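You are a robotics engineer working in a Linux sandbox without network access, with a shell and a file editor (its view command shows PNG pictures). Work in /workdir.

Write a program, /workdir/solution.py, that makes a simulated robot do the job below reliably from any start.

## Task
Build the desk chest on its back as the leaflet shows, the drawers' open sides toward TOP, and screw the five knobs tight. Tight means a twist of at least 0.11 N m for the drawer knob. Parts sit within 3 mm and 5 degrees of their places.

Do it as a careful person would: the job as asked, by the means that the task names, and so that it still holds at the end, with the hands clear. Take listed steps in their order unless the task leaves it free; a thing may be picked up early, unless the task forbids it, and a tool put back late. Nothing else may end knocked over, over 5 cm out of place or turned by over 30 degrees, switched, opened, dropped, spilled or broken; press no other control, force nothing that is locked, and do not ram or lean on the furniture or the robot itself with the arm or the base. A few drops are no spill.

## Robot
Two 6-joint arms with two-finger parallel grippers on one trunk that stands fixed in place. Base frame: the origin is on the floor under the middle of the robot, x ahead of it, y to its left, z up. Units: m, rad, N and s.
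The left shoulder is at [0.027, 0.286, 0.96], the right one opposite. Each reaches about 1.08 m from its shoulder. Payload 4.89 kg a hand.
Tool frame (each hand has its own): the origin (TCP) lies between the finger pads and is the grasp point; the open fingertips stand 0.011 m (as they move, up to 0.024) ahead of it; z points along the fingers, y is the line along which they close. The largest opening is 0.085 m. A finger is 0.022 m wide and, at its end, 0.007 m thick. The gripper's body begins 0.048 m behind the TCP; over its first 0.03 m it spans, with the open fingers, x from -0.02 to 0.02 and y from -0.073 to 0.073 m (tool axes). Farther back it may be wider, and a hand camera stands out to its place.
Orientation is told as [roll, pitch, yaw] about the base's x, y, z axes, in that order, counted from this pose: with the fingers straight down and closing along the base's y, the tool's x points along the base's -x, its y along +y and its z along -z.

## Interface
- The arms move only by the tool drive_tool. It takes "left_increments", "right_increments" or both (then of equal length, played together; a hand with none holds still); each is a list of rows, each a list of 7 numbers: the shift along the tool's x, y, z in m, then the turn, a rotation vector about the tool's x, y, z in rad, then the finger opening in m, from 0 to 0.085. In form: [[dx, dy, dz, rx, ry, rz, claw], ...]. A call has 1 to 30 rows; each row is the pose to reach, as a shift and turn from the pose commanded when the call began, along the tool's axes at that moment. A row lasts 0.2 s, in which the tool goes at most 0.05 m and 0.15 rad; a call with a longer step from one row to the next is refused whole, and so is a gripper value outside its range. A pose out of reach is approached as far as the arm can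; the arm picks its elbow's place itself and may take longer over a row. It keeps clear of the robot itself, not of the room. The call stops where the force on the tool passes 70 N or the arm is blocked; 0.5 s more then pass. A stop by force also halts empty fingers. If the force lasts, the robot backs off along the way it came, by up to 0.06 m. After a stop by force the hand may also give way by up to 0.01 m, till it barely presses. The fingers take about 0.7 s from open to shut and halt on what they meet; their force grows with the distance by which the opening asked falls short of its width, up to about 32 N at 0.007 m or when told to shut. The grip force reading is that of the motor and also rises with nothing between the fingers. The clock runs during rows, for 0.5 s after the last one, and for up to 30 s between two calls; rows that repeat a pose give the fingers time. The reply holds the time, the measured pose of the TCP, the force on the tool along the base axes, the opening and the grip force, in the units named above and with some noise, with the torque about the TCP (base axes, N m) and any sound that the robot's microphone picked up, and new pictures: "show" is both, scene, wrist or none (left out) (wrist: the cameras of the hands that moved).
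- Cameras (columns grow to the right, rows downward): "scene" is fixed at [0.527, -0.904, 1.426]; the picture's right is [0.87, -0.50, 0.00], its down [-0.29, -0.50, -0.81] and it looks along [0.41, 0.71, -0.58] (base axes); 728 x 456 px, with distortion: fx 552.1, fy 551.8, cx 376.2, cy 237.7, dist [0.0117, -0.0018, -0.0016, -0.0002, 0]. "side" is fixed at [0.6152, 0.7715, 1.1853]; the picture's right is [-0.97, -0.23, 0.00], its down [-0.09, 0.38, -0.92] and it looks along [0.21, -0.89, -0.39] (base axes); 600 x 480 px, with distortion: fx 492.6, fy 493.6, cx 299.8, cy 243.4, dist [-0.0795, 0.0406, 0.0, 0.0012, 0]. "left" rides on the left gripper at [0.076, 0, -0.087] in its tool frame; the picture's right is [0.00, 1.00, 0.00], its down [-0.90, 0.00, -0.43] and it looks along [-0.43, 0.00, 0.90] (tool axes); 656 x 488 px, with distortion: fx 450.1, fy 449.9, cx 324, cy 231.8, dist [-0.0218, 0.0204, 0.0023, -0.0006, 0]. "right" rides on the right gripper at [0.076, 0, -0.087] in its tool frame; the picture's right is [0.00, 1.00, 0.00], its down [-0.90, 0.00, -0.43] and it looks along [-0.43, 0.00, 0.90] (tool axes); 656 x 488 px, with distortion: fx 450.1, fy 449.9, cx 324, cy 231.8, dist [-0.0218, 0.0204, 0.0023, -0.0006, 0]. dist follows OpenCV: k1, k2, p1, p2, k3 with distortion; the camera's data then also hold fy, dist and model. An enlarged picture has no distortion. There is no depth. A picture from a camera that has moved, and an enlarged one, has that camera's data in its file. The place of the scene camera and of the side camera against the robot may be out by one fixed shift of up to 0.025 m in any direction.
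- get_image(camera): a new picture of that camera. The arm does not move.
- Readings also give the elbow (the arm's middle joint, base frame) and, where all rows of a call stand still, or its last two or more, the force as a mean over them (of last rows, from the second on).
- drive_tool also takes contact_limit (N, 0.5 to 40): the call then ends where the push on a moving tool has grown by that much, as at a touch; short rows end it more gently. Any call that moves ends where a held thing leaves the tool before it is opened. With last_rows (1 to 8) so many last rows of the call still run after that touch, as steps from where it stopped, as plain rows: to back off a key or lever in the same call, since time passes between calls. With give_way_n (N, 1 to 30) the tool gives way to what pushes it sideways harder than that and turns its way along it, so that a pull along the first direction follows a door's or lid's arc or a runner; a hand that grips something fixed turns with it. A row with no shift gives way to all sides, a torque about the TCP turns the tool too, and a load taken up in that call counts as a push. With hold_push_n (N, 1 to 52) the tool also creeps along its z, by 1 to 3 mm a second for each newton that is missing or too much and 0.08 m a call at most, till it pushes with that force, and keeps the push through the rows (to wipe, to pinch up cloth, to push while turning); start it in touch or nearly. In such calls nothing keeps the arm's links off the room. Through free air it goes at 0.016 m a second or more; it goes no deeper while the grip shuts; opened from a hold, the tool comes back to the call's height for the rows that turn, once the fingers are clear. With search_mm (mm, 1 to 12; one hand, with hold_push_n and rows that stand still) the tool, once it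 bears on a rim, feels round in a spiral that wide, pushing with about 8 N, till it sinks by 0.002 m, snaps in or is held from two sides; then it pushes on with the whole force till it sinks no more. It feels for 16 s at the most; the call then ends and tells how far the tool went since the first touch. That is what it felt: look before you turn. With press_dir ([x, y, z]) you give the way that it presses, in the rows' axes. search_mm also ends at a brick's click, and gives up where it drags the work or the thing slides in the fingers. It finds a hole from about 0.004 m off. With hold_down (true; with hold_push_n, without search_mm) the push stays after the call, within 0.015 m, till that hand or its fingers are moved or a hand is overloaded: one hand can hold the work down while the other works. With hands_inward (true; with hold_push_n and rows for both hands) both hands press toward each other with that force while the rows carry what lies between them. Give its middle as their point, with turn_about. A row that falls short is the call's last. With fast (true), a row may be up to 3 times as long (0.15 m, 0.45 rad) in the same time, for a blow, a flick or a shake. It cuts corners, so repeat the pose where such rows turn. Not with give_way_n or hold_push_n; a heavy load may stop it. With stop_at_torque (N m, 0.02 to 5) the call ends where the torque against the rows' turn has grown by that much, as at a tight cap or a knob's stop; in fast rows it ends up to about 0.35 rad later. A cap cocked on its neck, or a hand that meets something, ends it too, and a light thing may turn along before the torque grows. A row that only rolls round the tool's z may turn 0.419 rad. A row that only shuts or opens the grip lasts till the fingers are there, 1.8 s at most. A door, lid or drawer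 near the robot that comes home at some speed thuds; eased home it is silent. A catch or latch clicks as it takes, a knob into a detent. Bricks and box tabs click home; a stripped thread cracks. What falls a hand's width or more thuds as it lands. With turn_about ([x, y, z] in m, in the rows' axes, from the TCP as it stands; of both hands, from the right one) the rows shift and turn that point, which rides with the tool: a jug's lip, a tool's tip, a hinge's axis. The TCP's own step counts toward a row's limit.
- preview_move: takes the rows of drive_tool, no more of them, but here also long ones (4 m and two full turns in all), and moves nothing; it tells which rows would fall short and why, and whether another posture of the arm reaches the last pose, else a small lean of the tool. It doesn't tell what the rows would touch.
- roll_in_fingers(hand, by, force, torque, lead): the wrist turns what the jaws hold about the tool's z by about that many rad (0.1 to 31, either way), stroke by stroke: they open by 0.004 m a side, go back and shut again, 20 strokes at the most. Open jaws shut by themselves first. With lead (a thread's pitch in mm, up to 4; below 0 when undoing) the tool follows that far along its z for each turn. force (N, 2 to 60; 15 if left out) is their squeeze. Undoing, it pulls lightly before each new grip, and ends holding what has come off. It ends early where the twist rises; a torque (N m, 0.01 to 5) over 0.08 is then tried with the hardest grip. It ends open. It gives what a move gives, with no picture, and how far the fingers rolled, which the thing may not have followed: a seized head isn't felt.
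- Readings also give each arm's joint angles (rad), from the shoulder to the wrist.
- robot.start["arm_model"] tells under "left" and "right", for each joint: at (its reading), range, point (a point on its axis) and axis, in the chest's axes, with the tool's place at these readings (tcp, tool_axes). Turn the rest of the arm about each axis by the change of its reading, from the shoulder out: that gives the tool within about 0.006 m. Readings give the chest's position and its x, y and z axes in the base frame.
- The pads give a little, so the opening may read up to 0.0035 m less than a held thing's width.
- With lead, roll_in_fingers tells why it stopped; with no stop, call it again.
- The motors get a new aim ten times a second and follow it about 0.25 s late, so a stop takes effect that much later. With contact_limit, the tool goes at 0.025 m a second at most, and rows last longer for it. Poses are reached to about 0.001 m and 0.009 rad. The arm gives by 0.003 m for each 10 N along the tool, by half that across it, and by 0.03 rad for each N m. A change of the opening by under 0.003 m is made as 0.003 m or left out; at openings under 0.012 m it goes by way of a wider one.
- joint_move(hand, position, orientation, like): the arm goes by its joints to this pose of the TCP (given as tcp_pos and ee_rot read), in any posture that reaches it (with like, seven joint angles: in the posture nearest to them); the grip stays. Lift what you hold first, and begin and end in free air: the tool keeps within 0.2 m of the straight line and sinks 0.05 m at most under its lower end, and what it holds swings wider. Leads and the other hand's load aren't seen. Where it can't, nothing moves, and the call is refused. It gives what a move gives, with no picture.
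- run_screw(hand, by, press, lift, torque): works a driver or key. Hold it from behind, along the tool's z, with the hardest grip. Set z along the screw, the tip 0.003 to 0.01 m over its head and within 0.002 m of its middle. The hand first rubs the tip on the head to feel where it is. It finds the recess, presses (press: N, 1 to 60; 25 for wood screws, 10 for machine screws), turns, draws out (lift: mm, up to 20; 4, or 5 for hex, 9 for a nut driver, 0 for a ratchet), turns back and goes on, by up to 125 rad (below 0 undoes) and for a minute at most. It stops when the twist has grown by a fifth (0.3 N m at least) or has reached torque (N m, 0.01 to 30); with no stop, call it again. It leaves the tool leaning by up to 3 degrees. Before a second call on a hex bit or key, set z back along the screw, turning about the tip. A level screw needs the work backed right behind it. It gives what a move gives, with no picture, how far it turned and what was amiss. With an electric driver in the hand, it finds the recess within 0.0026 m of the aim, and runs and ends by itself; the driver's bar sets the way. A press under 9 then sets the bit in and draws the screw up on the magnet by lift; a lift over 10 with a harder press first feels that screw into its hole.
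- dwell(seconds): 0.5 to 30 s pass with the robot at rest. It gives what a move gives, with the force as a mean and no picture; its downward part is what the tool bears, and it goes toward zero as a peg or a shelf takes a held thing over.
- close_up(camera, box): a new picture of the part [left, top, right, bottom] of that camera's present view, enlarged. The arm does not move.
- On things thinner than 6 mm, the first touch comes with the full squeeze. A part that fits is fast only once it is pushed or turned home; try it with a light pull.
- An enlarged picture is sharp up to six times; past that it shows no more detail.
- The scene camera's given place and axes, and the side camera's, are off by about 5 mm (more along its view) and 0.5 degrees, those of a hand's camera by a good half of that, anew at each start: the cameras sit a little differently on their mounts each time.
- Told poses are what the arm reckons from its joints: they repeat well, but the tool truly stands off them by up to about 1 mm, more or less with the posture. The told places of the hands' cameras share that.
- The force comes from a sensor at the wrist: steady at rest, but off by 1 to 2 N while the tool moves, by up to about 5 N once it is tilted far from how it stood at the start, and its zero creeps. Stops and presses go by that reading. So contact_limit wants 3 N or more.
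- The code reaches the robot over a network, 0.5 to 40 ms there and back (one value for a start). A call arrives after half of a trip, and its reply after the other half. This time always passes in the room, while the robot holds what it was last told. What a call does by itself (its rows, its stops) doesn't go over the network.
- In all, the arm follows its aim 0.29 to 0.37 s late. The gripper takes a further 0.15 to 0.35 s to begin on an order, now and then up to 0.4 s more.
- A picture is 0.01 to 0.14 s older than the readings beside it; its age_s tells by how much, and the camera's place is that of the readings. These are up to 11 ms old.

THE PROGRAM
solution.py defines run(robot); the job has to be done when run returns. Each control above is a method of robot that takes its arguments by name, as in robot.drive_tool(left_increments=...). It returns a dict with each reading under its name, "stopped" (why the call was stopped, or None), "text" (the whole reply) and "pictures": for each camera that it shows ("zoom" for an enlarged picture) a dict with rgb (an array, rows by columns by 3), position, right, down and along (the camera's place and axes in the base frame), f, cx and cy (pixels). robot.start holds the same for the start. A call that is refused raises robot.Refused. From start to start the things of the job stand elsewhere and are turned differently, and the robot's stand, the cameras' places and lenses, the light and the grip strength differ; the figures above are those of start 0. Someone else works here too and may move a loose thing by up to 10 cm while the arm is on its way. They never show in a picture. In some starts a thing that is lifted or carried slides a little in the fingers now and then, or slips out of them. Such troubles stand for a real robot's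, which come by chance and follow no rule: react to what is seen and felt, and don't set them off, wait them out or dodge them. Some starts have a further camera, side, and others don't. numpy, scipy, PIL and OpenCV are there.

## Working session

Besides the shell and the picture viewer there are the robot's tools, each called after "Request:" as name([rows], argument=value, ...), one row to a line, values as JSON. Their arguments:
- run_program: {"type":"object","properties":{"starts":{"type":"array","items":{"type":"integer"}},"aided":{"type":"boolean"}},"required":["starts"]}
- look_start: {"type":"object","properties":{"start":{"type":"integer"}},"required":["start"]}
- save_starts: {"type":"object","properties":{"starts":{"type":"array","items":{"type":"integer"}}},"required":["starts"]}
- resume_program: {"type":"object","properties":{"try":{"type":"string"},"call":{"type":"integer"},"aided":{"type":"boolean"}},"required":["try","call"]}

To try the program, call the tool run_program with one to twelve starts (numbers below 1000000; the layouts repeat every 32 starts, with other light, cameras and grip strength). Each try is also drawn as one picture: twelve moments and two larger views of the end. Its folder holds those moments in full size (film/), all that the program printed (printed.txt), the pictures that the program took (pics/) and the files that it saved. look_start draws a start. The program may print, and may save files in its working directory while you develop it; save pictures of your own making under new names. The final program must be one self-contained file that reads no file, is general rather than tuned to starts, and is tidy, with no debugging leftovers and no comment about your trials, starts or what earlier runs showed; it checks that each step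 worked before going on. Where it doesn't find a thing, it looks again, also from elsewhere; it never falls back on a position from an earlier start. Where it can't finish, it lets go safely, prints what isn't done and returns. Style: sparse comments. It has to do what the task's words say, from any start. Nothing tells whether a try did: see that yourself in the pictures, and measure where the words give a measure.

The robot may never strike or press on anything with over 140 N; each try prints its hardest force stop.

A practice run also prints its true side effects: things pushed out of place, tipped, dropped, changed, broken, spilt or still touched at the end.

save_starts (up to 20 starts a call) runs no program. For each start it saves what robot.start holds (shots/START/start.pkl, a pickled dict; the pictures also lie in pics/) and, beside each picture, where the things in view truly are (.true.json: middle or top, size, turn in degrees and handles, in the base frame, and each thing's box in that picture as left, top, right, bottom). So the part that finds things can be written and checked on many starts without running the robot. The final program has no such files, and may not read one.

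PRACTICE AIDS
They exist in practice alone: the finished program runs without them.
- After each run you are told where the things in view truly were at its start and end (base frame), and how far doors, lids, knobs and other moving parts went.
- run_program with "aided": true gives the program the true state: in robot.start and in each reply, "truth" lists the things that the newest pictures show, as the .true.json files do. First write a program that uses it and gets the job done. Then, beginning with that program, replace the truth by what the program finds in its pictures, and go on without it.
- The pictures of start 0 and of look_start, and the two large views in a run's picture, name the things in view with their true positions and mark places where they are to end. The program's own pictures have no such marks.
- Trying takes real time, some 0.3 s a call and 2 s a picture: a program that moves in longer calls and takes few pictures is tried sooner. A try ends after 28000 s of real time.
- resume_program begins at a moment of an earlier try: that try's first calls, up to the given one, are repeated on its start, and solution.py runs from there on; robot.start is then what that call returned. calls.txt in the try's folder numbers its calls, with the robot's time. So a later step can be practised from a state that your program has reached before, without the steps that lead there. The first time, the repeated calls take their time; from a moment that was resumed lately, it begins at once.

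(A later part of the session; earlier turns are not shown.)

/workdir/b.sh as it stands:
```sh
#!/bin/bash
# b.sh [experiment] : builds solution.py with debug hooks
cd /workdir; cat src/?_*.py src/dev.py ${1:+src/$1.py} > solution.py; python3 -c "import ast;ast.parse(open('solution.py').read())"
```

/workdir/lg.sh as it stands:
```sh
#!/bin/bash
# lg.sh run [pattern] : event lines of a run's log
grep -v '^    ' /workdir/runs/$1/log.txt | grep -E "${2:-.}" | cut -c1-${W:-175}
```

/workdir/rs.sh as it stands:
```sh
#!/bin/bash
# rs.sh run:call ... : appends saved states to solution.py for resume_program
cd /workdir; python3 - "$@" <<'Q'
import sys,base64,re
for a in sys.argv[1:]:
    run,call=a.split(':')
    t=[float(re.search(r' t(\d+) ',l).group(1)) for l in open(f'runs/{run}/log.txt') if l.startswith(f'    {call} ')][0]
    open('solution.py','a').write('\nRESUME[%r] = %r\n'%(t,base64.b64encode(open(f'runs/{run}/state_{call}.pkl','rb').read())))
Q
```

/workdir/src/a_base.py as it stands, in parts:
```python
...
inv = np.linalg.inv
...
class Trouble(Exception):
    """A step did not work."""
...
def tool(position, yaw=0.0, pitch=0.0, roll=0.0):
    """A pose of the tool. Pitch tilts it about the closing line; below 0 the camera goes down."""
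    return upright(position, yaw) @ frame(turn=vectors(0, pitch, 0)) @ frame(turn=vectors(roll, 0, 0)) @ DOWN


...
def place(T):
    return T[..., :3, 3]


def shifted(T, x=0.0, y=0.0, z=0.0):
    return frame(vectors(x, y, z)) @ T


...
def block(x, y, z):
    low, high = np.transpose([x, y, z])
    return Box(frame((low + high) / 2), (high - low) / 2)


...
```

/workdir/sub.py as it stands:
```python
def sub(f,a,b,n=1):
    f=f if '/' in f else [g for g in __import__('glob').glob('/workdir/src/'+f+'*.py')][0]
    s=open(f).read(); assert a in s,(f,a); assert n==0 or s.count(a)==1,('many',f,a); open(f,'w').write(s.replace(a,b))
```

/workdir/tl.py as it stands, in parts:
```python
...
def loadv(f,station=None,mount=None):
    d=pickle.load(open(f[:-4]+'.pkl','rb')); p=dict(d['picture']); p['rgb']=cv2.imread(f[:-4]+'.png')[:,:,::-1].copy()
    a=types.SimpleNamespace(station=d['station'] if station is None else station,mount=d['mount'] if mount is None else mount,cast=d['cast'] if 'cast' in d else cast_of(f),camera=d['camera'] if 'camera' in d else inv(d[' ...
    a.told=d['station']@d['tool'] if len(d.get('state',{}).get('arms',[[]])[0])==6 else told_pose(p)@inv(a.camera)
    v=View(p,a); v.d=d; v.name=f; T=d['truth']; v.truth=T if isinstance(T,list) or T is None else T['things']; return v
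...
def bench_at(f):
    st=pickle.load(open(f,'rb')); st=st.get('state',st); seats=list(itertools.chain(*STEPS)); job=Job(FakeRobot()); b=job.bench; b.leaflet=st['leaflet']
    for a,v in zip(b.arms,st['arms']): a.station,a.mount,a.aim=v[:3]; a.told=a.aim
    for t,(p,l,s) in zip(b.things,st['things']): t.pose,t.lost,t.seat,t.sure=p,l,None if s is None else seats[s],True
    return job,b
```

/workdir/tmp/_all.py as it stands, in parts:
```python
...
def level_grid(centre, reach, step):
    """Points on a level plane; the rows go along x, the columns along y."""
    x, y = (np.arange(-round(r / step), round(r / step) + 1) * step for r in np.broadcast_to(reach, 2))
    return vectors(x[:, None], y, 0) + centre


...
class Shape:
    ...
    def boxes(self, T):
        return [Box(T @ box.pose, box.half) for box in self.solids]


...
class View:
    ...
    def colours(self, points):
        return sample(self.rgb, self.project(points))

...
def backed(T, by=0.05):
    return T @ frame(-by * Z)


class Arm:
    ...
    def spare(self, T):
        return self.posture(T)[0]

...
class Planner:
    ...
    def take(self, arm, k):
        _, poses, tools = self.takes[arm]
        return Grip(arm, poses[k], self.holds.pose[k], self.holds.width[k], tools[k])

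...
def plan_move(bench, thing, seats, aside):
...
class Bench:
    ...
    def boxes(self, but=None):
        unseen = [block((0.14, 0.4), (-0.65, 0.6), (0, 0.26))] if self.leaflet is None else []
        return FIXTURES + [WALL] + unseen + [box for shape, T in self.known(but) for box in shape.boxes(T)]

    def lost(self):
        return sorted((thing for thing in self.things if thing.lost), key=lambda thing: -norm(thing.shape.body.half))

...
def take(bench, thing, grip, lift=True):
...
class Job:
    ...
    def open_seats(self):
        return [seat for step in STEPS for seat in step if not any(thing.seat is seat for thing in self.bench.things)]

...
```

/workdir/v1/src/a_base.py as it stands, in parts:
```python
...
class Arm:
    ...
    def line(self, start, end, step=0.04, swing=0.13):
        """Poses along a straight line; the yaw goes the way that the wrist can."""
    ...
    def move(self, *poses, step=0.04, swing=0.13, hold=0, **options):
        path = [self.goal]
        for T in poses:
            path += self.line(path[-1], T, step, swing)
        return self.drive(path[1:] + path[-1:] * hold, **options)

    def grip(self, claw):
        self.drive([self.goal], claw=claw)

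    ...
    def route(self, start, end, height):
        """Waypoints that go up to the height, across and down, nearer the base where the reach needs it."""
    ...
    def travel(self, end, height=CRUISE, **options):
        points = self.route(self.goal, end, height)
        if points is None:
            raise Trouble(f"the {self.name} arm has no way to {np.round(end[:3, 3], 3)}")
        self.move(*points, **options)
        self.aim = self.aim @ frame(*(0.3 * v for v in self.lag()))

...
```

```bash
cd /workdir; for r in 046_start74 047_start66; do echo == $r; W=150 ./lg.sh $r 'ADV|PLAN|LANE|TROUBLE|close|seated|CRASH'; done
```

```text
== 046_start74
ADVANCE call 1 open 16
PLAN shelf T[0.1353 0.2094 0.0221][ 0.91 -0.97 -1.38]  NONE
 LANE 82 T[0.138  0.2094 0.0221][ 0.91 -0.97 -1.38] T[-0.232   0.5194  0.0221][ 1.21 -0.08 -0.09] 1s
 search 013_close_l shelf [0.187 0.472 0.007] [0.71, 0.71, 0.62] T[0.1871 0.4724 0.0064][1.21 1.2  1.2 ] truth[0 1 0] y-91.0 t90 1s
ADVANCE call 33 open 16
PLAN shelf T[0.1871 0.4725 0.0066][1.21 1.19 1.21]  NONE
 LANE 59 T[0.188  0.4725 0.0066][1.21 1.19 1.21] T[-0.232   0.5125  0.0066][0.03 2.2  2.22] 1s
 search 026_close_l shelf [0.079 0.515 0.007] [0.68, 0.68, 0.68] T[0.0782 0.5152 0.0063][0.3  2.06 2.07] truth[0 1 0] y-17.0 t90 1s
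ADVANCE call 65 open 16
PLAN shelf T[0.0782 0.515  0.0063][0.3  2.06 2.07]  NONE
 LANE 36 T[0.078  0.515  0.0063][0.3  2.06 2.07] T[-0.232   0.515   0.0063][0.06 2.19 2.2 ] 1s
 search 039_close_l shelf [-0.143  0.507  0.007] [0.69, 0.69, 0.69] T[-0.1436  0.5073  0.0065][0.07 2.19 2.19] truth[0 1 0] y-4.0 t90 1s
ADVANCE call 97 open 16
PLAN shelf T[-0.1435  0.5075  0.0066][0.07 2.18 2.19]  11.29 l w12 tip[120   0  -8] tilt1.57 -> T[-0.05    0.52    0.0425][0.   0.   3.14]
 LANE 10 T[-0.142   0.5075  0.0066][0.07 2.18 2.19] T[-0.232   0.5175  0.0066][0.07 2.18 2.19] 1s
 search 052_close_l shelf [-0.227  0.513  0.006] [0.53, 0.53, 0.52] T[-0.2202  0.5127  0.0053][-0.06 -2.19  2.18] truth[-7  2  1] y-4.0 t90 1s
ADVANCE call 129 open 16
PLAN shelf T[-0.227   0.5126  0.0063][ 1.57 -0.05 -0.05]  4.73 l w12 tip[40  0  0] tilt1.57 -> shelf
TROUBLE the fingers did not get hold of a shelf
ADVANCE call 155 open 16
PLAN shelf T[-0.2267  0.5127  0.006 ][ 1.57 -0.06 -0.05]  4.76 l w12 tip[40  0  0] tilt1.57 -> shelf
TROUBLE the fingers did not get hold of a shelf
ADVANCE call 179 open 16
PLAN shelf T[-0.2268  0.5125  0.0063][ 1.57 -0.06 -0.05]  4.88 l w12 tip[40  0 -8] tilt1.57 -> shelf
TROUBLE a shelf is no longer where it was
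 search 128_close_l shelf [-0.087  0.018  0.051] [0.22, 0.22, 0.21] T[-0.0452  0.2554  0.0954][1.13 1.22 1.17] truth[-235  110 -829] y-114.0 t90 1s
 search 146_close_r shelf [-0.092 -0.02   0.054] [0.33, 0.32, 0.31] T[-0.0881  0.0475  0.0558][-0.02 -0.08 -1.56] truth[-192  318 -790] y-114.0 t90 1s
 search 155_close_r shelf [ 0.333 -0.007  0.106] [0.41, 0.4, 0.39] T[ 0.3095 -0.095   0.1199][ 1.8  -0.61  1.  ] truth[-590  458 -854] y-114.0 t90 0s
 search 166_close_r shelf [-0.055 -0.034  0.07 ] [0.27, 0.26, 0.25] T[-0.0898  0.056   0.0751][ 0.21  0.16 -1.54] truth[-190  309 -809] y-114.0 t90 1s
 search 177_close_r shelf [ 0.051 -0.023  0.015] [0.35, 0.34, 0.33] T[ 0.1352 -0.001   0.2094][-0.02  0.8  -0.32] truth[-415  364 -944] y-114.0 t90 1s
ADVANCE call 421 open 16
TROUBLE there is no way to get at the shelf
 search 244_close_l shelf [-0.093 -0.003  0.053] [0.38, 0.36, 0.32] T[-0.0835  0.0217  0.0538][-0.05  0.04 -1.57] truth[-196  344 -788] y-114.0 t90 1s
 search 262_close_r shelf [-0.093 -0.018  0.057] [0.34, 0.33, 0.33] T[-0.0703  0.0496  0.1289][-1.27  1.44  1.22] truth[-209  316 -863] y-114.0 t90 1s
 search 271_close_r shelf [0.252 0.063 0.06 ] [0.43, 0.42, 0.41] T[ 0.2957 -0.0968  0.1205][-0.88  1.63  1.55] truth[-576  460 -855] y-114.0 t90 0s
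 search 282_close_r shelf [-0.056 -0.033  0.069] [0.28, 0.27, 0.24] T[-0.0791 -0.02    0.1212][-1.03  1.28  1.45] truth[-201  384 -856] y-114.0 t90 1s
 search 293_close_r shelf [ 0.051 -0.024  0.015] [0.35, 0.34, 0.33] T[0.1313 0.0016 0.2001][1.16 0.04 2.58] truth[-411  364 -934] y-114.0 t90 1s
CRASH Traceback (most recent call last):
== 047_start66
 search 011_close_l side [-0.002  0.075  0.017] [0.47, 0.47, 0.47] T[-0.0019  0.0747  0.0169][-1.57 -0.02  0.04] truth[-1  0 -1] y-68.0 t90 1s
 check 007_rev_l side seated s0.66 vis0.21 d[-0.7 -0.3  0.2][-9 -3  0] truth[-2  0  0] y-90.0 t0
ADVANCE call 23 open 19
PLAN side T[-0.0017  0.0746  0.0168][-1.56 -0.03  0.03]  NONE
 LANE 24 T[0.001  0.0746 0.0168][-1.56 -0.03  0.03] T[-0.229  -0.0854  0.0168][-1.56 -0.03  0.03] 1s
PLAN knob T[-0.2096 -0.0437  0.0117][ 0.   -0.    1.47] aside 3.78 r w23 tip[ 0  0 -5] tilt0.00 -> T[-0.05   -0.24    0.0115][0. 0. 0.]
ADVANCE call 46 open 19
PLAN side T[-0.0019  0.0743  0.0166][-1.58 -0.03  0.04]  NONE
 LANE 38 T[0.001  0.0743 0.0166][-1.58 -0.03  0.04] T[-0.2292 -0.0848  0.0166][-1.56 -0.26  0.27] 1s
 search 031_close_r side [-0.197 -0.002  0.007] [0.5, 0.5, 0.5] T[-0.1968 -0.0016  0.0067][-1.57 -0.05  0.04] truth[0 0 0] y2.0 t90 1s
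 check 027_rev_r side seated s0.63 vis0.24 d[-1.  -0.6 -0.1][-1 -5 -5] truth[0 0 0] y-90.0 t0
ADVANCE call 78 open 19
PLAN side T[-0.1964 -0.0016  0.0063][-1.57 -0.05  0.04]  8.12 l w14 tip[-67   0   9] tilt1.57 -> T[-0.175   0.04    0.0795][ 1.21  1.21 -1.21]
PLAN side T[-0.1964 -0.0016  0.0063][-1.57 -0.05  0.04]  8.14 l w14 tip[-67   0   9] tilt1.57 -> T[-0.175   0.      0.0795][-1.21  1.21  1.21]
PLAN side T[-0.1964 -0.0016  0.0063][-1.57 -0.05  0.04]  8.15 l w14 tip[-67   0  -9] tilt1.57 -> T[-0.175   0.04    0.0795][ 1.21  1.21 -1.21]
PLAN side T[-0.1964 -0.0016  0.0063][-1.57 -0.05  0.04]  8.16 r w14 tip[-67   0  18] tilt1.57 -> T[-0.175   0.04    0.0795][ 1.21  1.21 -1.21]
PLAN side T[-0.1964 -0.0016  0.0063][-1.57 -0.05  0.04]  8.17 r w14 tip[-67   0  18] tilt1.57 -> T[-0.175   0.      0.0795][-1.21  1.21  1.21]
PLAN side T[-0.1964 -0.0016  0.0063][-1.57 -0.05  0.04]  8.22 l w14 tip[-67   0  -9] tilt1.57 -> T[-0.175   0.      0.0795][-1.21  1.21  1.21]
 LANE 11 T[-0.199  -0.0016  0.0063][-1.57 -0.05  0.04] T[-0.2291 -0.0809  0.0063][-1.56 -0.23  0.23] 1s
 search 044_close_r side [-0.228 -0.078  0.007] [0.51, 0.51, 0.51] T[-0.2284 -0.0781  0.0067][-1.56 -0.24  0.23] truth[0 0 0] y-167.0 t90 1s
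 check 040_rev_r side seated s0.60 vis0.33 d[-0.4 -0.4  0.1][ 3 -5 -5] truth[-1  0  0] y-90.0 t0
ADVANCE call 110 open 19
PLAN side T[-0.228  -0.0779  0.0068][-1.56 -0.23  0.23]  7.86 l w14 tip[-35   0   0] tilt1.57 -> T[-0.175   0.      0.0795][-1.21  1.21  1.21]
TROUBLE the fingers did not get hold of a side
 check 054_rev_r side seated s0.60 vis0.34 d[-0.5 -0.4 -0.4][ 6 -2 -3] truth[-1  0  1] y-90.0 t0
 check 061_rev_r side seated s0.59 vis0.34 d[-0.3 -0.3 -0.8][ 7  3 -5] truth[-1  0  1] y-90.0 t0
 search 072_close_r side [-0.015 -0.095  0.014] [0.22, 0.21, 0.21] T[ 0.0143 -0.1401  0.0997][-2.01 -0.03  2.34] truth[-16  16 -50] y-90.0 t0 1s
 check 068_rev_r side seated s0.63 vis0.43 d[-0.9 -0.7 -0.5][ 1  1 -3] truth[0 0 1] y-90.0 t0
 search 090_close_r side [-0.013 -0.096  0.02 ] [0.24, 0.21, 0.2] T[ 0.0743 -0.0241  0.0909][ 1.41  1.15 -0.82] truth[ -75 -100  -41] y-90.0 t0 1s
 check 086_rev_r side seated s0.53 vis0.32 d[-0.6 -0.3 -1. ][ 5 -5 -2] truth[-1  0  1] y-90.0 t0
 search 100_close_r side [ 0.215 -0.01   0.064] [0.44, 0.42, 0.39] T[ 0.2246 -0.0009  0.1036][ 1.48 -0.64  0.55] truth[-226 -124  -53] y-90.0 t0 1s
 check 097_rev_r side seated s0.60 vis0.46 d[-0.5 -1.  -0.5][-3  0 -3] truth[-1  0  1] y-90.0 t0
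 search 110_close_r side [ 0.216 -0.002  0.064] [0.45, 0.43, 0.43] T[0.1907 0.0184 0.0473][ 0.22 -0.4  -2.2 ] truth[-191 -142    2] y-90.0 t0 1s
 check 107_rev_r side seated s0.56 vis0.14 d[-0.9 -0.2  0.1][  4  10 -14] truth[ 0 -1  0] y-90.0 t0
 search 128_close_r side [ 0.01  -0.095  0.014] [0.25, 0.22, 0.22] T[ 0.1072 -0.009   0.0925][-1.53 -1.08 -1.86] truth[-108 -115  -42] y-90.0 t0 1s
 check 124_rev_r side seated s0.48 vis0.29 d[-1.  -0.8  0.1][19  4  3] truth[0 0 0] y-90.0 t0
 search 139_close_r side [-0.134 -0.666  0.075] [0.31, 0.31, 0.3] T[-0.0868 -0.7079  0.078 ][-0.    0.02  3.14] truth[ 84 584 -28] y-90.0 t0 1s
 search 149_close_l side [0.232 0.115 0.061] [0.41, 0.4, 0.38] T[0.1383 0.133  0.102 ][-1.06  0.88  0.89] truth[-139 -256  -53] y-90.0 t0 1s
ADVANCE call 377 open 19
TROUBLE there is no way to get at the left side
 check 177_rev_r side seated s0.59 vis0.33 d[-0.2 -0.6 -0.6][ 4  1 -7] truth[-1  0  1] y-90.0 t0
 search 188_close_r side [-0.015 -0.096  0.017] [0.27, 0.23, 0.19] T[-0.0465 -0.0602  0.0484][-1.16 -1.21  1.19] truth[ 45 -64   2] y-90.0 t0 1s
 check 184_rev_r side seated s0.61 vis0.34 d[-0.3 -0.6 -0.4][ 4 -2 -6] truth[-1  0  1] y-90.0 t0
 check 195_rev_r side seated s0.63 vis0.43 d[-0.8 -0.7 -0.3][ 1  0 -2] truth[-1  0  0] y-90.0 t0
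 search 213_close_r side [-0.013 -0.096  0.02 ] [0.23, 0.22, 0.22] T[ 0.0741 -0.024   0.0911][ 1.4   1.15 -0.81] truth[ -75 -100  -41] y-90.0 t0 1s
 check 209_rev_r side seated s0.53 vis0.32 d[-0.6 -0.3 -0.9][ 1 -3 -3] truth[-1  0  1] y-90.0 t0
 search 223_close_r side [ 0.216 -0.005  0.061] [0.46, 0.44, 0.4] T[ 0.2277 -0.001   0.1   ][ 1.5  -0.59  0.5 ] truth[-229 -124  -50] y-90.0 t0 1s
 check 220_rev_r side seated s0.61 vis0.46 d[-0.8 -1.1 -0.6][-4 -1 -6] truth[-1  0  1] y-90.0 t0
 search 233_close_r side [ 0.234 -0.009  0.085] [0.45, 0.44, 0.43] T[0.2388 0.0007 0.0776][ 1.51 -0.34  0.23] truth[-239 -124  -28] y-90.0 t0 1s
 check 230_rev_r side seated s0.55 vis0.14 d[-1.  -0.1 -0.1][  4   8 -14] truth[ 0 -1  0] y-90.0 t0
 search 244_close_l side [-0.048  0.065  0.019] [0.17, 0.16, 0.15] T[-0.0468  0.2661  0.026 ][-1.22 -1.2   1.22] truth[  45 -390   23] y-90.0 t0 1s
 check 251_rev_r side seated s0.47 vis0.28 d[-1.5 -0.2 -1.4][ 4 -2 -5] truth[0 0 2] y-90.0 t0
 search 268_close_l side [0.232 0.115 0.059] [0.4, 0.37, 0.36] T[0.1409 0.0185 0.1351][-1.33  0.83  0.8 ] truth[-141 -142  -86] y-90.0 t0 1s
ADVANCE call 622 open 19
TROUBLE there is no way to get at the left side
 search 300_close_r side [-0.015 -0.096  0.017] [0.23, 0.22, 0.22] T[ 0.0743 -0.0238  0.089 ][ 1.41  1.14 -0.81] truth[ -75 -100  -39] y-90.0 t0 1s
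 check 296_rev_r side seated s0.59 vis0.34 d[-0.8 -0.7 -0.6][ 4  4 -5] truth[-1  0  1] y-90.0 t0
 search 311_close_r side [-0.015 -0.096  0.017] [0.23, 0.22, 0.2] T[ 0.0135 -0.1403  0.1019][-2.   -0.03  2.35] truth[-15  16 -52] y-90.0 t0 1s
 check 307_rev_r side seated s0.60 vis0.34 d[-0.2 -0.3 -0.6][ 3  1 -5] truth[-1  0  1] y-90.0 t0
 check 318_rev_r side seated s0.63 vis0.43 d[-0.8 -0.4 -0.7][ 3  2 -1] truth[-1  0  1] y-90.0 t0
 search 336_close_r side [-0.049 -0.064  0.02 ] [0.3, 0.3, 0.28] T[-0.0513 -0.0607  0.0507][-1.24 -1.26  1.16] truth[ 50 -63  -1] y-90.0 t0 1s
 check 332_rev_r side seated s0.52 vis0.32 d[-0.8 -0.3 -1.4][-2  2 -1] truth[-1  0  2] y-90.0 t0
 search 346_close_r side [ 0.215 -0.002  0.065] [0.46, 0.46, 0.45] T[ 0.2243 -0.0071  0.1038][ 1.46 -0.65  0.55] truth[-225 -118  -54] y-90.0 t0 1s
 check 343_rev_r side seated s0.61 vis0.46 d[-0.7 -0.9 -0.8][ 0  0 -4] truth[-1  0  1] y-90.0 t0
 search 356_close_r side [ 0.218 -0.008  0.057] [0.44, 0.43, 0.41] T[0.194  0.0372 0.0325][ 1.36 -1.44 -1.12] truth[-195 -160   17] y-90.0 t0 1s
 check 353_rev_r side seated s0.57 vis0.14 d[-0.8 -0.3 -0.2][  6  13 -16] truth[-1  0  0] y-90.0 t0
 search 367_close_l side [-0.048  0.065  0.019] [0.2, 0.18, 0.17] T[0.0007 0.1563 0.1327][-0.25  1.56 -0.25] truth[  -2 -280  -83] y-90.0 t0 1s
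 search 378_close_r side [ 0.01  -0.096  0.015] [0.37, 0.37, 0.34] T[ 0.1178 -0.0177  0.0713][-1.33  0.61  0.89] truth[-119 -107  -21] y-90.0 t0 1s
 check 374_rev_r side seated s0.48 vis0.29 d[-1.5 -0.5 -0.5][13 -1 -3] truth[0 0 1] y-90.0 t0
 search 395_close_l side [0.233 0.116 0.059] [0.37, 0.37, 0.37] T[0.1283 0.0024 0.1009][ 1.41  0.85 -0.97] truth[-129 -126  -52] y-90.0 t0 1s
ADVANCE call 883 open 19
TROUBLE there is no way to get at the left side
 search 427_close_r side [-0.015 -0.096  0.017] [0.28, 0.23, 0.23] T[-0.0469 -0.0604  0.0494][-1.16 -1.2   1.2 ] truth[ 46 -64   1] y-90.0 t0 1s
 check 423_rev_r side seated s0.59 vis0.34 d[-0.7 -0.4 -0.7][ 4  5 -4] truth[-1  0  1] y-90.0 t0
 search 438_close_r side [-0.015 -0.096  0.018] [0.28, 0.27, 0.27] T[-0.0466 -0.0605  0.0491][-1.16 -1.21  1.19] truth[ 45 -64   1] y-90.0 t0 1s
 check 434_rev_r side seated s0.60 vis0.34 d[-0.6 -0.4 -0.3][ 4 -1 -4] truth[-1  0  0] y-90.0 t0
 check 445_rev_r side seated s0.63 vis0.43 d[-0.4 -0.7 -0.5][-1 -1 -4] truth[-1  0  1] y-90.0 t0
 search 463_close_r side [-0.051 -0.065  0.022] [0.3, 0.29, 0.28] T[-0.0512 -0.0529  0.0509][-1.24 -1.27  1.15] truth[ 50 -71  -1] y-90.0 t0 1s
 check 459_rev_r side seated s0.53 vis0.32 d[-0.5 -0.2 -1.6][-1  2 -2] truth[-1  0  2] y-90.0 t0
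 search 473_close_r side [ 0.216 -0.011  0.06 ] [0.45, 0.43, 0.42] T[ 0.2276 -0.001   0.0999][ 1.49 -0.6   0.5 ] truth[-229 -124  -50] y-90.0 t0 1s
 check 470_rev_r side seated s0.60 vis0.46 d[-0.6 -1.2 -0.5][-6 -1 -5] truth[-1  0  1] y-90.0 t0
 search 483_close_r side [ 0.238 -0.006  0.079] [0.5, 0.48, 0.47] T[ 0.2378 -0.0073  0.079 ][ 1.54 -0.35  0.25] truth[-239 -117  -29] y-90.0 t0 1s
 check 480_rev_r side seated s0.54 vis0.14 d[-0.8 -0.4 -0.2][  5   9 -13] truth[-1  0  0] y-90.0 t0
 search 501_close_r side [ 0.01  -0.095  0.014] [0.39, 0.34, 0.34] T[0.12   0.0195 0.0546][ 0.46 -0.38 -1.56] truth[-121 -143   -5] y-90.0 t0 1s
 check 497_rev_r side seated s0.47 vis0.28 d[-1.3  0.1 -1.5][ 8 -4 -6] truth[ 0 -1  2] y-90.0 t0
 search 518_close_l side [0.232 0.115 0.06 ] [0.39, 0.39, 0.39] T[0.1353 0.0085 0.1146][-1.35  0.9   0.82] truth[-136 -132  -65] y-90.0 t0 1s
ADVANCE call 1136 open 19
TROUBLE there is no way to get at the left side
 search 550_close_r side [-0.015 -0.095  0.017] [0.28, 0.23, 0.22] T[-0.047  -0.0605  0.0498][-1.16 -1.21  1.2 ] truth[ 46 -64   0] y-90.0 t0 1s
 check 546_rev_r side seated s0.60 vis0.34 d[-0.8 -0.6  0.2][  2 -10  -6] truth[-1  0  0] y-90.0 t0
 check 557_rev_r side seated s0.59 vis0.33 d[-0.6 -0.5 -0.2][ 2 -3 -5] truth[-1  0  0] y-90.0 t0
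 check 564_rev_r side seated s0.63 vis0.43 d[-1.  -0.9 -0.3][ 1 -2 -4] truth[0 0 0] y-90.0 t0
 search 582_close_r side [-0.049 -0.064  0.02 ] [0.33, 0.3, 0.19] T[-0.0512 -0.061   0.0497][-1.24 -1.26  1.16] truth[ 50 -63   0] y-90.0 t0 1s
 check 578_rev_r side seated s0.52 vis0.32 d[-0.7 -0.3 -0.8][ 7 -1  0] truth[-1  0  1] y-90.0 t0
 search 592_close_r side [ 0.215 -0.002  0.065] [0.43, 0.42, 0.4] T[ 0.2247 -0.0015  0.1034][ 1.48 -0.65  0.55] truth[-226 -123  -53] y-90.0 t0 1s
 check 589_rev_r side seated s0.61 vis0.46 d[-0.5 -1.  -0.7][-4  0 -5] truth[-1  0  1] y-90.0 t0
 search 602_close_r side [ 0.243 -0.005  0.066] [0.41, 0.36, 0.34] T[ 0.2513 -0.0126  0.0935][-1.57 -0.2  -0.3 ] truth[-252 -112  -43] y-90.0 t0 1s
 check 599_rev_r side seated s0.56 vis0.14 d[-0.5 -0.5 -0.5][  2   6 -11] truth[-1  0  1] y-90.0 t0
 search 620_close_r side [ 0.01  -0.095  0.014] [0.25, 0.23, 0.23] T[ 0.1074 -0.0087  0.0941][-1.54 -1.07 -1.86] truth[-109 -116  -44] y-90.0 t0 1s
 check 616_rev_r side seated s0.47 vis0.28 d[-1.3  0.2 -1.3][13 -3 -8] truth[ 0 -1  1] y-90.0 t0
 search 637_close_l side [0.232 0.116 0.059] [0.4, 0.39, 0.38] T[0.1353 0.008  0.1146][-1.35  0.9   0.83] truth[-136 -132  -65] y-90.0 t0 1s
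CRASH Traceback (most recent call last):
```

```bash
cd /workdir && grep -B9 -m2 'TROUBLE the fingers' runs/046_start74/log.txt | grep -v '^ check\|PLAN' | cut -c1-230; echo; grep -B5 -m1 'TROUBLE a shelf' runs/046_start74/log.txt | cut -c1-230;  echo; grep -B8 -A1 -m1 'TROUBLE the fingers' runs/047_start66/log.txt | cut -c1-230; ls runs/046_start74/*take*png runs/047_start66/*take*png
```

```text
    130 l t574 10 T[-0.2954  0.4292  0.1969][ 0.1  -0.21  0.87] e [ 0.2 -0.4  0.6  0.5  0.4  0.5] F [ 0.3 -0.6 -0. ] M [0.1  0.05 0.04] b-0.01 g 0.0848 m0.417 
    132 l t577 12 T[-0.2944  0.521   0.2144][-0.   -0.03 -0.13] e [ 0.4  0.   0.4 -2.1 -3.4 -1.6] F [ 0.1 -0.7 -0.7] M [ 0.1   0.03 -0.  ] b0.02 g 0.0848 m0.378 
    135 l t587 38 T[-0.281   0.5877  0.0057][1.57 0.15 0.15] e [ 0.1  0.1 -0.7 -0.8  0.6  0.2] F [ 3.1 -0.7 -1.8] M [-0.27 -0.04 -0.42] b0.00 g 0.0316 m0.239 
 last look d[ 0. -0. -0.][0 0 0]
    137 l t588 1 T[-0.281   0.5877  0.0058][1.57 0.15 0.15] e [ 0.1  0.1 -0.6  1.1  1.   0.3] F [ 3.1 -0.9 -1.3] M [-0.19 -0.02 -0.43] b-0.01 g 0.0316 m0.240 
    138 l t590 10 T[-0.274   0.5516  0.0061][1.57 0.16 0.16] e [-2.5 13.1 -0.2  1.1  1.  14.3] F [ 2.5  0.2 -1.5] M [-0.22 -0.03 -0.31] b0.05 g 0.0316 m0.258 in row 10 (left hand): the force on the tool changed by as much as 
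    139 l t592 5 T[-0.284   0.6004  0.0065][1.57 0.15 0.16] e [-0.4 -0.3  0.1  1.1  0.9  2.4] F [ 3.3 -0.9 -1.6] M [-0.24 -0.02 -0.45] b-0.01 g 0.0316 m0.235 
TROUBLE the fingers did not get hold of a shelf
--
    156 l t620 9 T[-0.2879  0.4234  0.1962][ 0.11 -0.21  0.97] e [-0.6  0.1 -0.2 -1.1  1.6 -0.9] F [-0.1 -0.7 -0.2] M [ 0.11 -0.01  0.04] b-0.00 g 0.0852 m0.404 
    158 l t623 12 T[-0.2951  0.5138  0.2137][-0.   -0.03 -0.03] e [ 0.2 -0.4 -0.3  0.3 -2.6 -0.9] F [-0.5 -0.9 -0.4] M [ 0.15 -0.07  0.01] b0.00 g 0.0852 m0.379 
    160 l t629 20 T[-0.2803  0.5879  0.0064][-0.2   2.13 -2.11] e [0.3 0.1 0.2 0.8 2.1 0.6] F [ 2.9 -0.7 -1.6] M [-0.23 -0.03 -0.38] b-0.01 g 0.0320 m0.239 
 last look d[-0.1  0.  -0.1][0 1 0]
    162 l t630 1 T[-0.2804  0.5878  0.0065][-0.2   2.13 -2.11] e [ 0.1 -0.1  0.3  0.9  1.1  1.5] F [ 2.7 -0.9 -1.5] M [-0.22 -0.02 -0.36] b0.00 g 0.0320 m0.239 
    163 l t632 10 T[-0.2752  0.5609  0.0057][-0.2   2.12 -2.11] e [-4.1 22.1 -0.3  0.9  1.1  3.5] F [ 3.  -0.3 -1.5] M [-0.23 -0.02 -0.38] b-0.04 g 0.0320 m0.251 in row 8 (left hand): the force on the tool changed by as much as w
    164 l t633 5 T[-0.2848  0.6097  0.0061][-0.21  2.12 -2.11] e [ 0.1 -0.3 -0.1  0.7  2.1  3.5] F [ 3.  -0.6 -1.7] M [-0.26 -0.04 -0.41] b-0.00 g 0.0320 m0.229 
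TROUBLE the fingers did not get hold of a shelf

    180 l t658 10 T[-0.2953  0.4295  0.1964][ 0.1  -0.21  0.88] e [ 0.   0.   0.2  0.1  4.6 -1.1] F [ 0.2 -1.  -0.4] M [0.16 0.04 0.04] b0.01 g 0.0852 m0.416 
    182 l t662 12 T[-0.295   0.5209  0.2144][-0.   -0.03 -0.12] e [-0.1  0.   0.5 -1.5  1.6  3.2] F [ 0.1 -1.  -0.2] M [0.14 0.03 0.01] b0.02 g 0.0852 m0.377 
 check 074_study_l shelf ok s0.69 vis0.66 d[-0.1  0.2  0.2][ 1  0 -1] truth[0 2 0] y-4.0 t90
PLAN shelf T[-0.2268  0.5125  0.0063][ 1.57 -0.06 -0.05]  4.88 l w12 tip[40  0 -8] tilt1.57 -> shelf
    185 l t672 39 T[-0.2905  0.5765  0.0066][1.56 0.25 0.26] e [ 0.2 -0.2  0.3  0.5 -3.7 -1.9] F [ 2.8 -1.  -1.5] M [-0.21 -0.04 -0.36] b-0.02 g 0.0324 m0.283  heard: thud, thud
TROUBLE a shelf is no longer where it was

    115 r t503 13 T[-0.3214 -0.399   0.2998][ 0.31 -0.65  0.85] e [-0.5  0.4 -0.5  2.8 -0.8 -5.6] F [-2.   0.2 -0.1] M [-0.   -0.22 -0.15] b-0.01 g 0.0844 m0.431 
    117 l t511 31 T[-0.3326 -0.0714  0.0055][-1.09  1.38 -1.37] e [ 0.5  0.1 -1.   4.8  4.2  0.1] F [-5.2 -1.3 -0.2] M [-0.03 -0.11  0.29] b0.07 g 0.0337 m0.214 
 last look d[-0. -0. -0.][0 0 0]
    119 l t512 1 T[-0.3324 -0.0713  0.0066][-1.1   1.37 -1.38] e [ 0.7  0.1  0.1 -2.9  1.9  0.5] F [-5.4 -0.8 -0.4] M [-0.03 -0.12  0.23] b0.06 g 0.0337 m0.213 
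    120 l t514 10 T[-0.2839 -0.0828  0.0064][-1.1   1.37 -1.38] e [ 0.4 -0.1 -0.2 -4.1  1.1  0.5] F [-5.7 -0.4 -0.3] M [-0.04 -0.11  0.19] b0.06 g 0.0337 m0.184 
    121 l t516 1 T[-0.2839 -0.0828  0.0063][-1.1   1.37 -1.38] e [ 0.4 -0.1 -0.2 -4.1  1.1  0.5] F [-5.5 -0.5 -0.3] M [-0.03 -0.1   0.19] b0.06 g 0.0000 m0.184 
    122 l t517 1 T[-0.2839 -0.0828  0.0063][-1.1   1.37 -1.38] e [ 0.4 -0.1 -0.2 -4.1  1.1  0.5] F [-5.7 -0.6 -0.2] M [-0.04 -0.09  0.2 ] b0.07 g 0.0340 m0.184 
    123 l t519 5 T[-0.3322 -0.0715  0.006 ][-1.1   1.37 -1.38] e [ 0.9 -0.1 -0.5 -4.1  1.1  0.5] F [-5.5 -0.7 -0.1] M [ 0.01 -0.06  0.22] b0.06 g 0.0340 m0.212 
TROUBLE the fingers did not get hold of a side
    125 l t527 32 T[-0.3215  0.4992  0.2984][-0.35 -0.64 -0.95] e [-0.3  0.2 -0.9  0.8 -1.1  3.6] F [-2.4 -0.4 -0.2] M [ 0.04 -0.3   0.22] b-0.00 g 0.0851 m0.412 
runs/046_start74/055_take_l.png
runs/046_start74/065_take_l.png
runs/046_start74/075_take_l.png
runs/047_start66/016_take_r.png
runs/047_start66/047_take_l.png
```

```bash
cd /workdir && python3 - <<'Q'
import cv2,numpy as np
fs=['runs/046_start74/055_take_l.png','runs/046_start74/074_study_l.png','runs/047_start66/047_take_l.png','runs/047_start66/046_study_r.png']
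im=[cv2.resize(cv2.imread(f),None,fx=0.8,fy=0.8) for f in fs]
cv2.imwrite('tmp/a.png',np.vstack([np.hstack(im[:2]),np.hstack(im[2:])]))
Q
sed -n '/^def hand_balls/,/^$/p;/^def fingertip/,/^$/p' src/*_*.py; grep -n 'BENCH =\|FIXTURES =' -A2 src/b_shapes.py
```

```text
def fingertip(gap):
    """How far the fingertips stand ahead of the TCP."""
    return 0.024 - 0.013 * (gap / OPEN) ** 2

def hand_balls(gap, slack=0.0):
    """Centres and radii of balls that fill the hand as it shuts by the slack to the gap; the fingers come first."""
    tip, pad = fingertip(gap), np.minimum(gap + slack, OPEN) / 2
    knuckle = tip - 0.089 - 0.1 * gap
    pairs = [(0.0075, pad + 0.0035, tip - 0.0035, 0.0035), (0.0045, pad + 0.007, tip - 0.013, 0.007),
             (0.0045, pad + 0.007, tip - 0.025, 0.007), (0.007, pad + 0.010, tip - 0.042, 0.009),
             (0.004, pad + 0.023, tip - 0.049, 0.008), (0.012, pad / 2 + 0.0125, tip / 2 - 0.061, 0.007)]
    finger = [(sign * x, y, z, r) for x, y, z, r in pairs for sign in (-1, 1)]
    finger += [(0, pad / 2 + 0.040, (tip - 0.049 + knuckle) / 2, 0.011), (0, 0.057, knuckle, 0.012)]
    body = [(0.008, 0, -0.060, 0.012), (-0.008, 0, -0.060, 0.012), (0, 0, -0.125, 0.044), (0, 0, -0.175, 0.046),
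            (-0.045, 0, -0.098, 0.026), (0.087, 0, -0.097, 0.022)]
    balls = finger + [(x, -y, z, r) for x, y, z, r in finger] + body
    return np.stack([vectors(x + 0 * pad, y, z) for x, y, z, _ in balls], -2), np.array([ball[3] for ball in balls])

137:BENCH = block((-0.25, 0.45), (-0.65, 0.6), (-0.05, 0))
138:FIXTURES = [BENCH, block((-0.0907, 0.0963), (-0.14, 0.14), (0, PANEL_TOP)), block((-0.111, 0.117), (-0.048, 0.048), (0, PANEL_TOP)),
139-            block((-0.043, 0.033), (-0.16, 0.16), (0, PANEL_TOP)), block((-0.203, 0.14), (0.187, 0.453), (0, RACK_TOP))]
```

View /workdir/tmp/a.png

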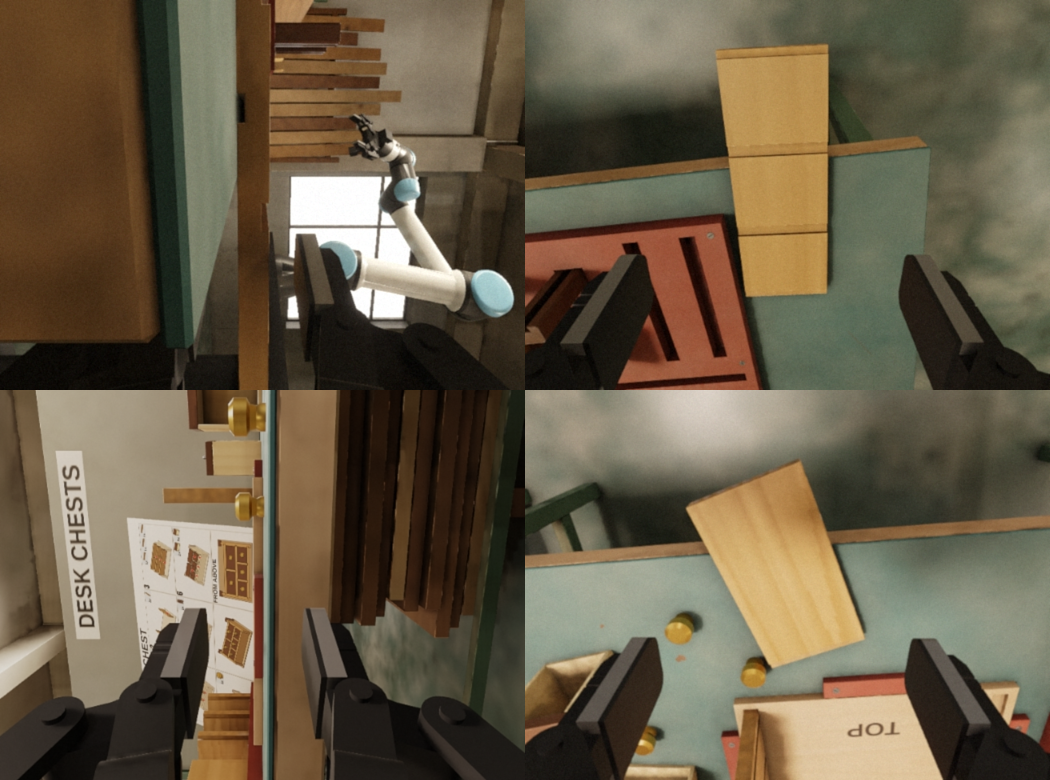

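```bash
cd /workdir && sed -n 1,38p tl.py | cut -c1-200 | grep -n 'def ' ; cat > tmp/rim.py <<'Q'
from tl import *
ims=[]
for f in ['runs/046_start74/074_study_l','runs/047_start66/046_study_r']:
    v=loadv(f); v=v[0] if isinstance(v,tuple) else v
    c=(-0.24,0.57,0) if '74' in f[:18] else (-0.24,-0.16,0)
    g=level_grid(np.array(c),0.08,0.0004); im=v.colours(g).astype(np.uint8)[:,:,::-1].copy()
    for k in range(0,401,25): cv2.line(im,(0,k),(12,k),(0,255,255)); cv2.line(im,(k,0),(k,12),(0,255,255))
    print(g[0,0],g[-1,0],g[0,-1]); ims.append(im)
cv2.imwrite('tmp/a.png',np.hstack(ims))
Q
PYTHONPATH=.:$PYTHONPATH python3 tmp/rim.py
```

```text
5:def loadv(f,station=None,mount=None):
11:    def __init__(s,n=0): s.start=pickle.load(open(f'/workdir/shots/{n}/start.pkl','rb'))
12:def draw(sight,shape,T,k=3,pad=15,dots=True):
19:def sheet(ims,cols,size,out='tmp/a.png',labels=None):
29:def cast_of(f):Traceback (most recent call last):
  File "/workdir/tmp/rim.py", line 4, in <module>
    v=loadv(f); v=v[0] if isinstance(v,tuple) else v
  File "/workdir/tl.py", line 6, in loadv
    d=pickle.load(open(f[:-4]+'.pkl','rb')); p=dict(d['picture']); p['rgb']=cv2.imread(f[:-4]+'.png')[:,:,::-1].copy()
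                  ~~~~^^^^^^^^^^^^^^^^^^^^
FileNotFoundError: [Errno 2] No such file or directory: 'runs/046_start74/074_stu.pkl'
```

View /workdir/tmp/a.png

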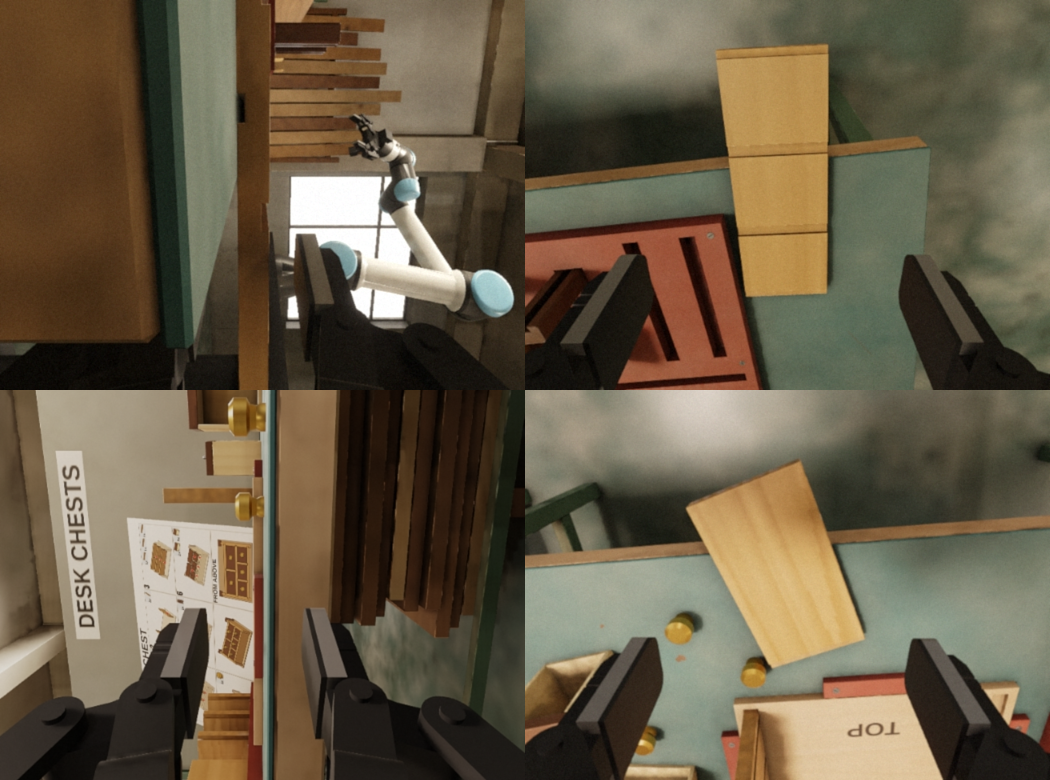

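```bash
cd /workdir && sed -i "s/v=loadv(f);/v=loadv(f+'.png');/" tmp/rim.py && PYTHONPATH=.:$PYTHONPATH python3 tmp/rim.py || rm tmp/a.png
```

```text
[-0.32  0.49  0.  ] [-0.16  0.49  0.  ] [-0.32  0.65  0.  ]
[-0.32 -0.24  0.  ] [-0.16 -0.24  0.  ] [-0.32 -0.08  0.  ]
```

View /workdir/tmp/a.png

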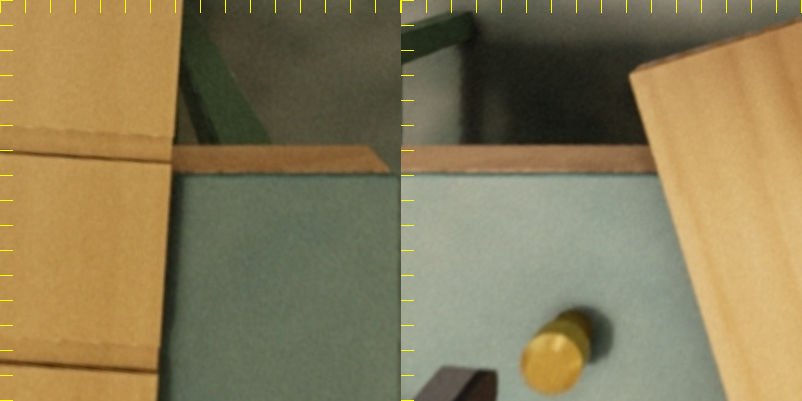

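```bash
cd /workdir && python3 - <<'Q'
from sub import sub
sub('b_','(-0.65, 0.6), (-0.05, 0))','(-0.65, 0.65), (-0.05, 0))')
sub('g_','block((0.14, 0.4), (-0.65, 0.6), (0, 0.26))','block((0.14, 0.4), (-0.65, 0.65), (0, 0.26))')
sub('f_','''def ready(shape, T):''','''def approach(grip, boxes):
    """The pose behind a grip to which the open hand can come straight down."""
    poses = np.array([backed(grip.tool, by) for by in (0.05, 0.06, 0.07, 0.08)])
    room = grip.arm.room(shifted(poses[:, None], z=np.arange(0, 0.15, 0.01)), grip.width, boxes, 0.02).min(1)
    return poses[np.argmax(np.minimum(room, 0.007) - (grip.arm.spare(poses) < 0.002))]


def ready(shape, T):''')
sub('f_','arm.route(arm.goal, backed(take.tool), self.bench.boxes())','arm.route(arm.goal, approach(take, self.bench.boxes()), self.bench.boxes())')
sub('h_','arm.travel(backed(grip.tool), bench.boxes(), claw','arm.travel(approach(grip, bench.boxes()), bench.boxes(), claw')
sub('h_','''    opening = arm.claw
''','''    start, opening = arm.goal, arm.claw
''')
sub('h_','''    arm.move(backed(arm.goal), step=0.01)
    raise Trouble(f"the fingers did''','''    arm.move(start, step=0.01)
    raise Trouble(f"the fingers did''')
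Q
grep -n 'def shifted' -A4 src/a_base.py; grep -n 'def clearance' -A16 src/a_base.py; cat > tmp/ap.py <<'Q'
from tl import *
for f,i in (('runs/047_start66/state_110.pkl',1),('runs/046_start74/state_129.pkl',4),('runs/046_start74/state_129.pkl',5),('runs/046_start74/state_129.pkl',8),('runs/046_start74/state_129.pkl',10),('runs/046_start74/state_129.pkl',16)):
    job,b=bench_at(f); th=b.things[i]; p=plan_move(b,th,th.seats,False)
    if p is None: print(th.shape.name,None); continue
    A=approach(p.take,b.boxes()); print(th.shape.name,round(p.cost,2),p.take.arm.name,place(p.take.tool).round(3),p.take.tool[:3,2].round(2),(inv(p.take.tool)@A)[2,3].round(3),
      p.take.arm.room(shifted(A,z=np.arange(0,.15,.01)),p.take.width,b.boxes(),0.02).min().round(4))
Q
PYTHONPATH=.:$PYTHONPATH python3 tmp/ap.py
```

```text
75:def shifted(T, x=0.0, y=0.0, z=0.0):
76-    return frame(vectors(x, y, z)) @ T
77-
78-
79-def turned(T, turn, about):
120:def clearance(centres, radii, boxes, far=0.06):
121-    """The least distance of each set of balls from the boxes; below 0 where they overlap."""
122-    sets = centres.reshape(-1, *centres.shape[-2:])
123-    least, reach = np.full(len(sets), far), np.reshape(radii, (-1, 1)) + far
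124-    low, high = (sets - reach).min(1), (sets + reach).max(1)
125-    for box in boxes:
126-        extent = abs(box.pose[:3, :3]) @ box.half
127-        near = np.all((place(box.pose) + extent > low) & (place(box.pose) - extent < high), 1)
128-        if near.any():
129-            x, y, z = abs(box.pose[:3, :3].T @ (sets[near] - place(box.pose)).reshape(-1, 3).T) - box.half[:, None]
130-            distance = np.sqrt(sum(np.maximum(v, 0) ** 2 for v in (x, y, z))) + np.minimum(np.maximum(np.maximum(x, y), z), 0)
131-            least[near] = np.minimum(least[near], (distance.reshape(-1, sets.shape[1]) - radii).min(1))
132-    return least.reshape(centres.shape[:-2])
133-
134-
135-def headroom(centres, radii, boxes, margin, step=0.005, most=0.3):
136-    """How far each set of balls has to rise to clear the boxes by the margin."""
side 8.05 left [-0.286 -0.071  0.007] [ 0.94 -0.35  0.  ] -0.07 0.0119
shelf 5.16 right [-0.28   0.487  0.006] [0.56 0.83 0.01] -0.06 0.0136
divider 0.9 left [-0.062  0.206  0.078] [ 0.12 -0.01 -0.99] -0.05 0.0191
foot 1.01 right [-0.159  0.226  0.077] [ 0.14  0.02 -0.99] -0.05 0.0191
wide drawer 6.89 right [ 0.168 -0.177  0.076] [ 0.2   0.58 -0.79] -0.05 0.0148
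knob 0.79 right [-0.151 -0.027  0.03 ] [ 0.  0. -1.] -0.05 0.02
```

```bash
cd /workdir && python3 - <<'Q'
from sub import sub
sub('j_','''            moves = moves + 1 if len(self.open_seats()) >= fewest else 0''','''            moves = moves + 1 + 2 * bool(self.bench.lost()) if len(self.open_seats()) >= fewest else 0''')
Q
./b.sh x6 && ./rs.sh 046_start74:129 047_start66:110; grep '^    129 ' runs/046_start74/log.txt | cut -c1-30; sed -n '340,344p' runs/046_start74/calls.txt;  grep '^    110 ' runs/047_start66/log.txt | cut -c1-30; sed -n '275,279p' runs/047_start66/calls.txt
```

```text
    129 l t571 1 T[-0.2265  0.
340 568.6 s drive_tool
341 568.6 s get_image
342 571.1 s drive_tool
343 573.7 s drive_tool
344 573.8 s get_image
    110 l t493 1 T[-0.3211  0.
275 486.8 s drive_tool
276 486.8 s get_image
277 492.8 s drive_tool
278 495.9 s drive_tool
279 495.9 s get_image
```

Request:
resume_program(try="046_start74", call=342, aided=true)

```text
start 74: the program ran to its end; ended at 638 s after 37 calls; force stops 0; side effects: none; picture: runs/048_start74/film.png
truly, at the start (base frame, m): chest side middle [0.74, 0.37, 0.789], turned 90.0 degrees; chest side middle [0.739, 0.315, 0.789], turned -90.0 degrees; chest top middle [0.91, 0.27, 0.787], turned -90.0 degrees; chest shelf middle [0.96, 0.27, 0.787], turned -90.0 degrees; chest floor middle [0.86, 0.27, 0.787], turned -90.0 degrees; drawer divider middle [0.785, 0.26, 0.786], turned -90.0 degrees; drawer divider middle [0.785, 0.208, 0.786], turned -90.0 degrees; drawer divider middle [0.785, 0.156, 0.786], turned -90.0 degrees; chest foot middle [0.69, 0.245, 0.787], turned -90.0 degrees; chest foot middle [0.69, 0.175, 0.787], turned -90.0 degrees; small drawer middle [0.805,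 -0.406, 0.787], turned 118.0 degrees; small drawer middle [0.919, -0.316, 0.787], turned -31.0 degrees; small drawer middle [1.049, -0.332, 0.787], turned -158.0 degrees; wide drawer middle [1.025, -0.205, 0.787], turned 72.0 degrees; wide drawer middle [0.906, -0.493, 0.787], turned -75.0 degrees; drawer knob middle [0.677, -0.016, 0.751], turned 53.0 degrees
truly, at the end (base frame, m): chest side middle [0.849, 0.073, 0.79], turned 90.0 degrees; chest side middle [0.849, -0.174, 0.79], turned -90.0 degrees; chest top middle [0.782, -0.051, 0.792], turned -90.0 degrees; chest shelf middle [0.845, -0.051, 0.792], turned 90.0 degrees; chest floor middle [0.908, -0.051, 0.792], turned -90.0 degrees; drawer divider middle [0.785, 0.26, 0.786], turned -90.0 degrees; drawer divider middle [0.785, 0.208, 0.786], turned -90.0 degrees; drawer divider middle [0.785, 0.156, 0.786], turned -90.0 degrees; chest foot middle [0.69, 0.245, 0.787], turned -90.0 degrees; chest foot middle [0.69, 0.175, 0.787], turned -90.0 degrees; small drawer middle [0.805, -0.406, 0.787], turned 118.0 degrees; small drawer middle [0.919, -0.316, 0.787], turned -31.0 degrees; small drawer middle [1.049, -0.332, 0.787], turned -158.0 degrees; wide drawer middle [1.025, -0.205, 0.787], turned 72.0 degrees; wide drawer middle [0.906, -0.493, 0.787], turned -75.0 degrees; drawer knob middle [0.677, -0.016, 0.751], turned 53.0 degrees
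CRASH RuntimeError('enough 15')
```

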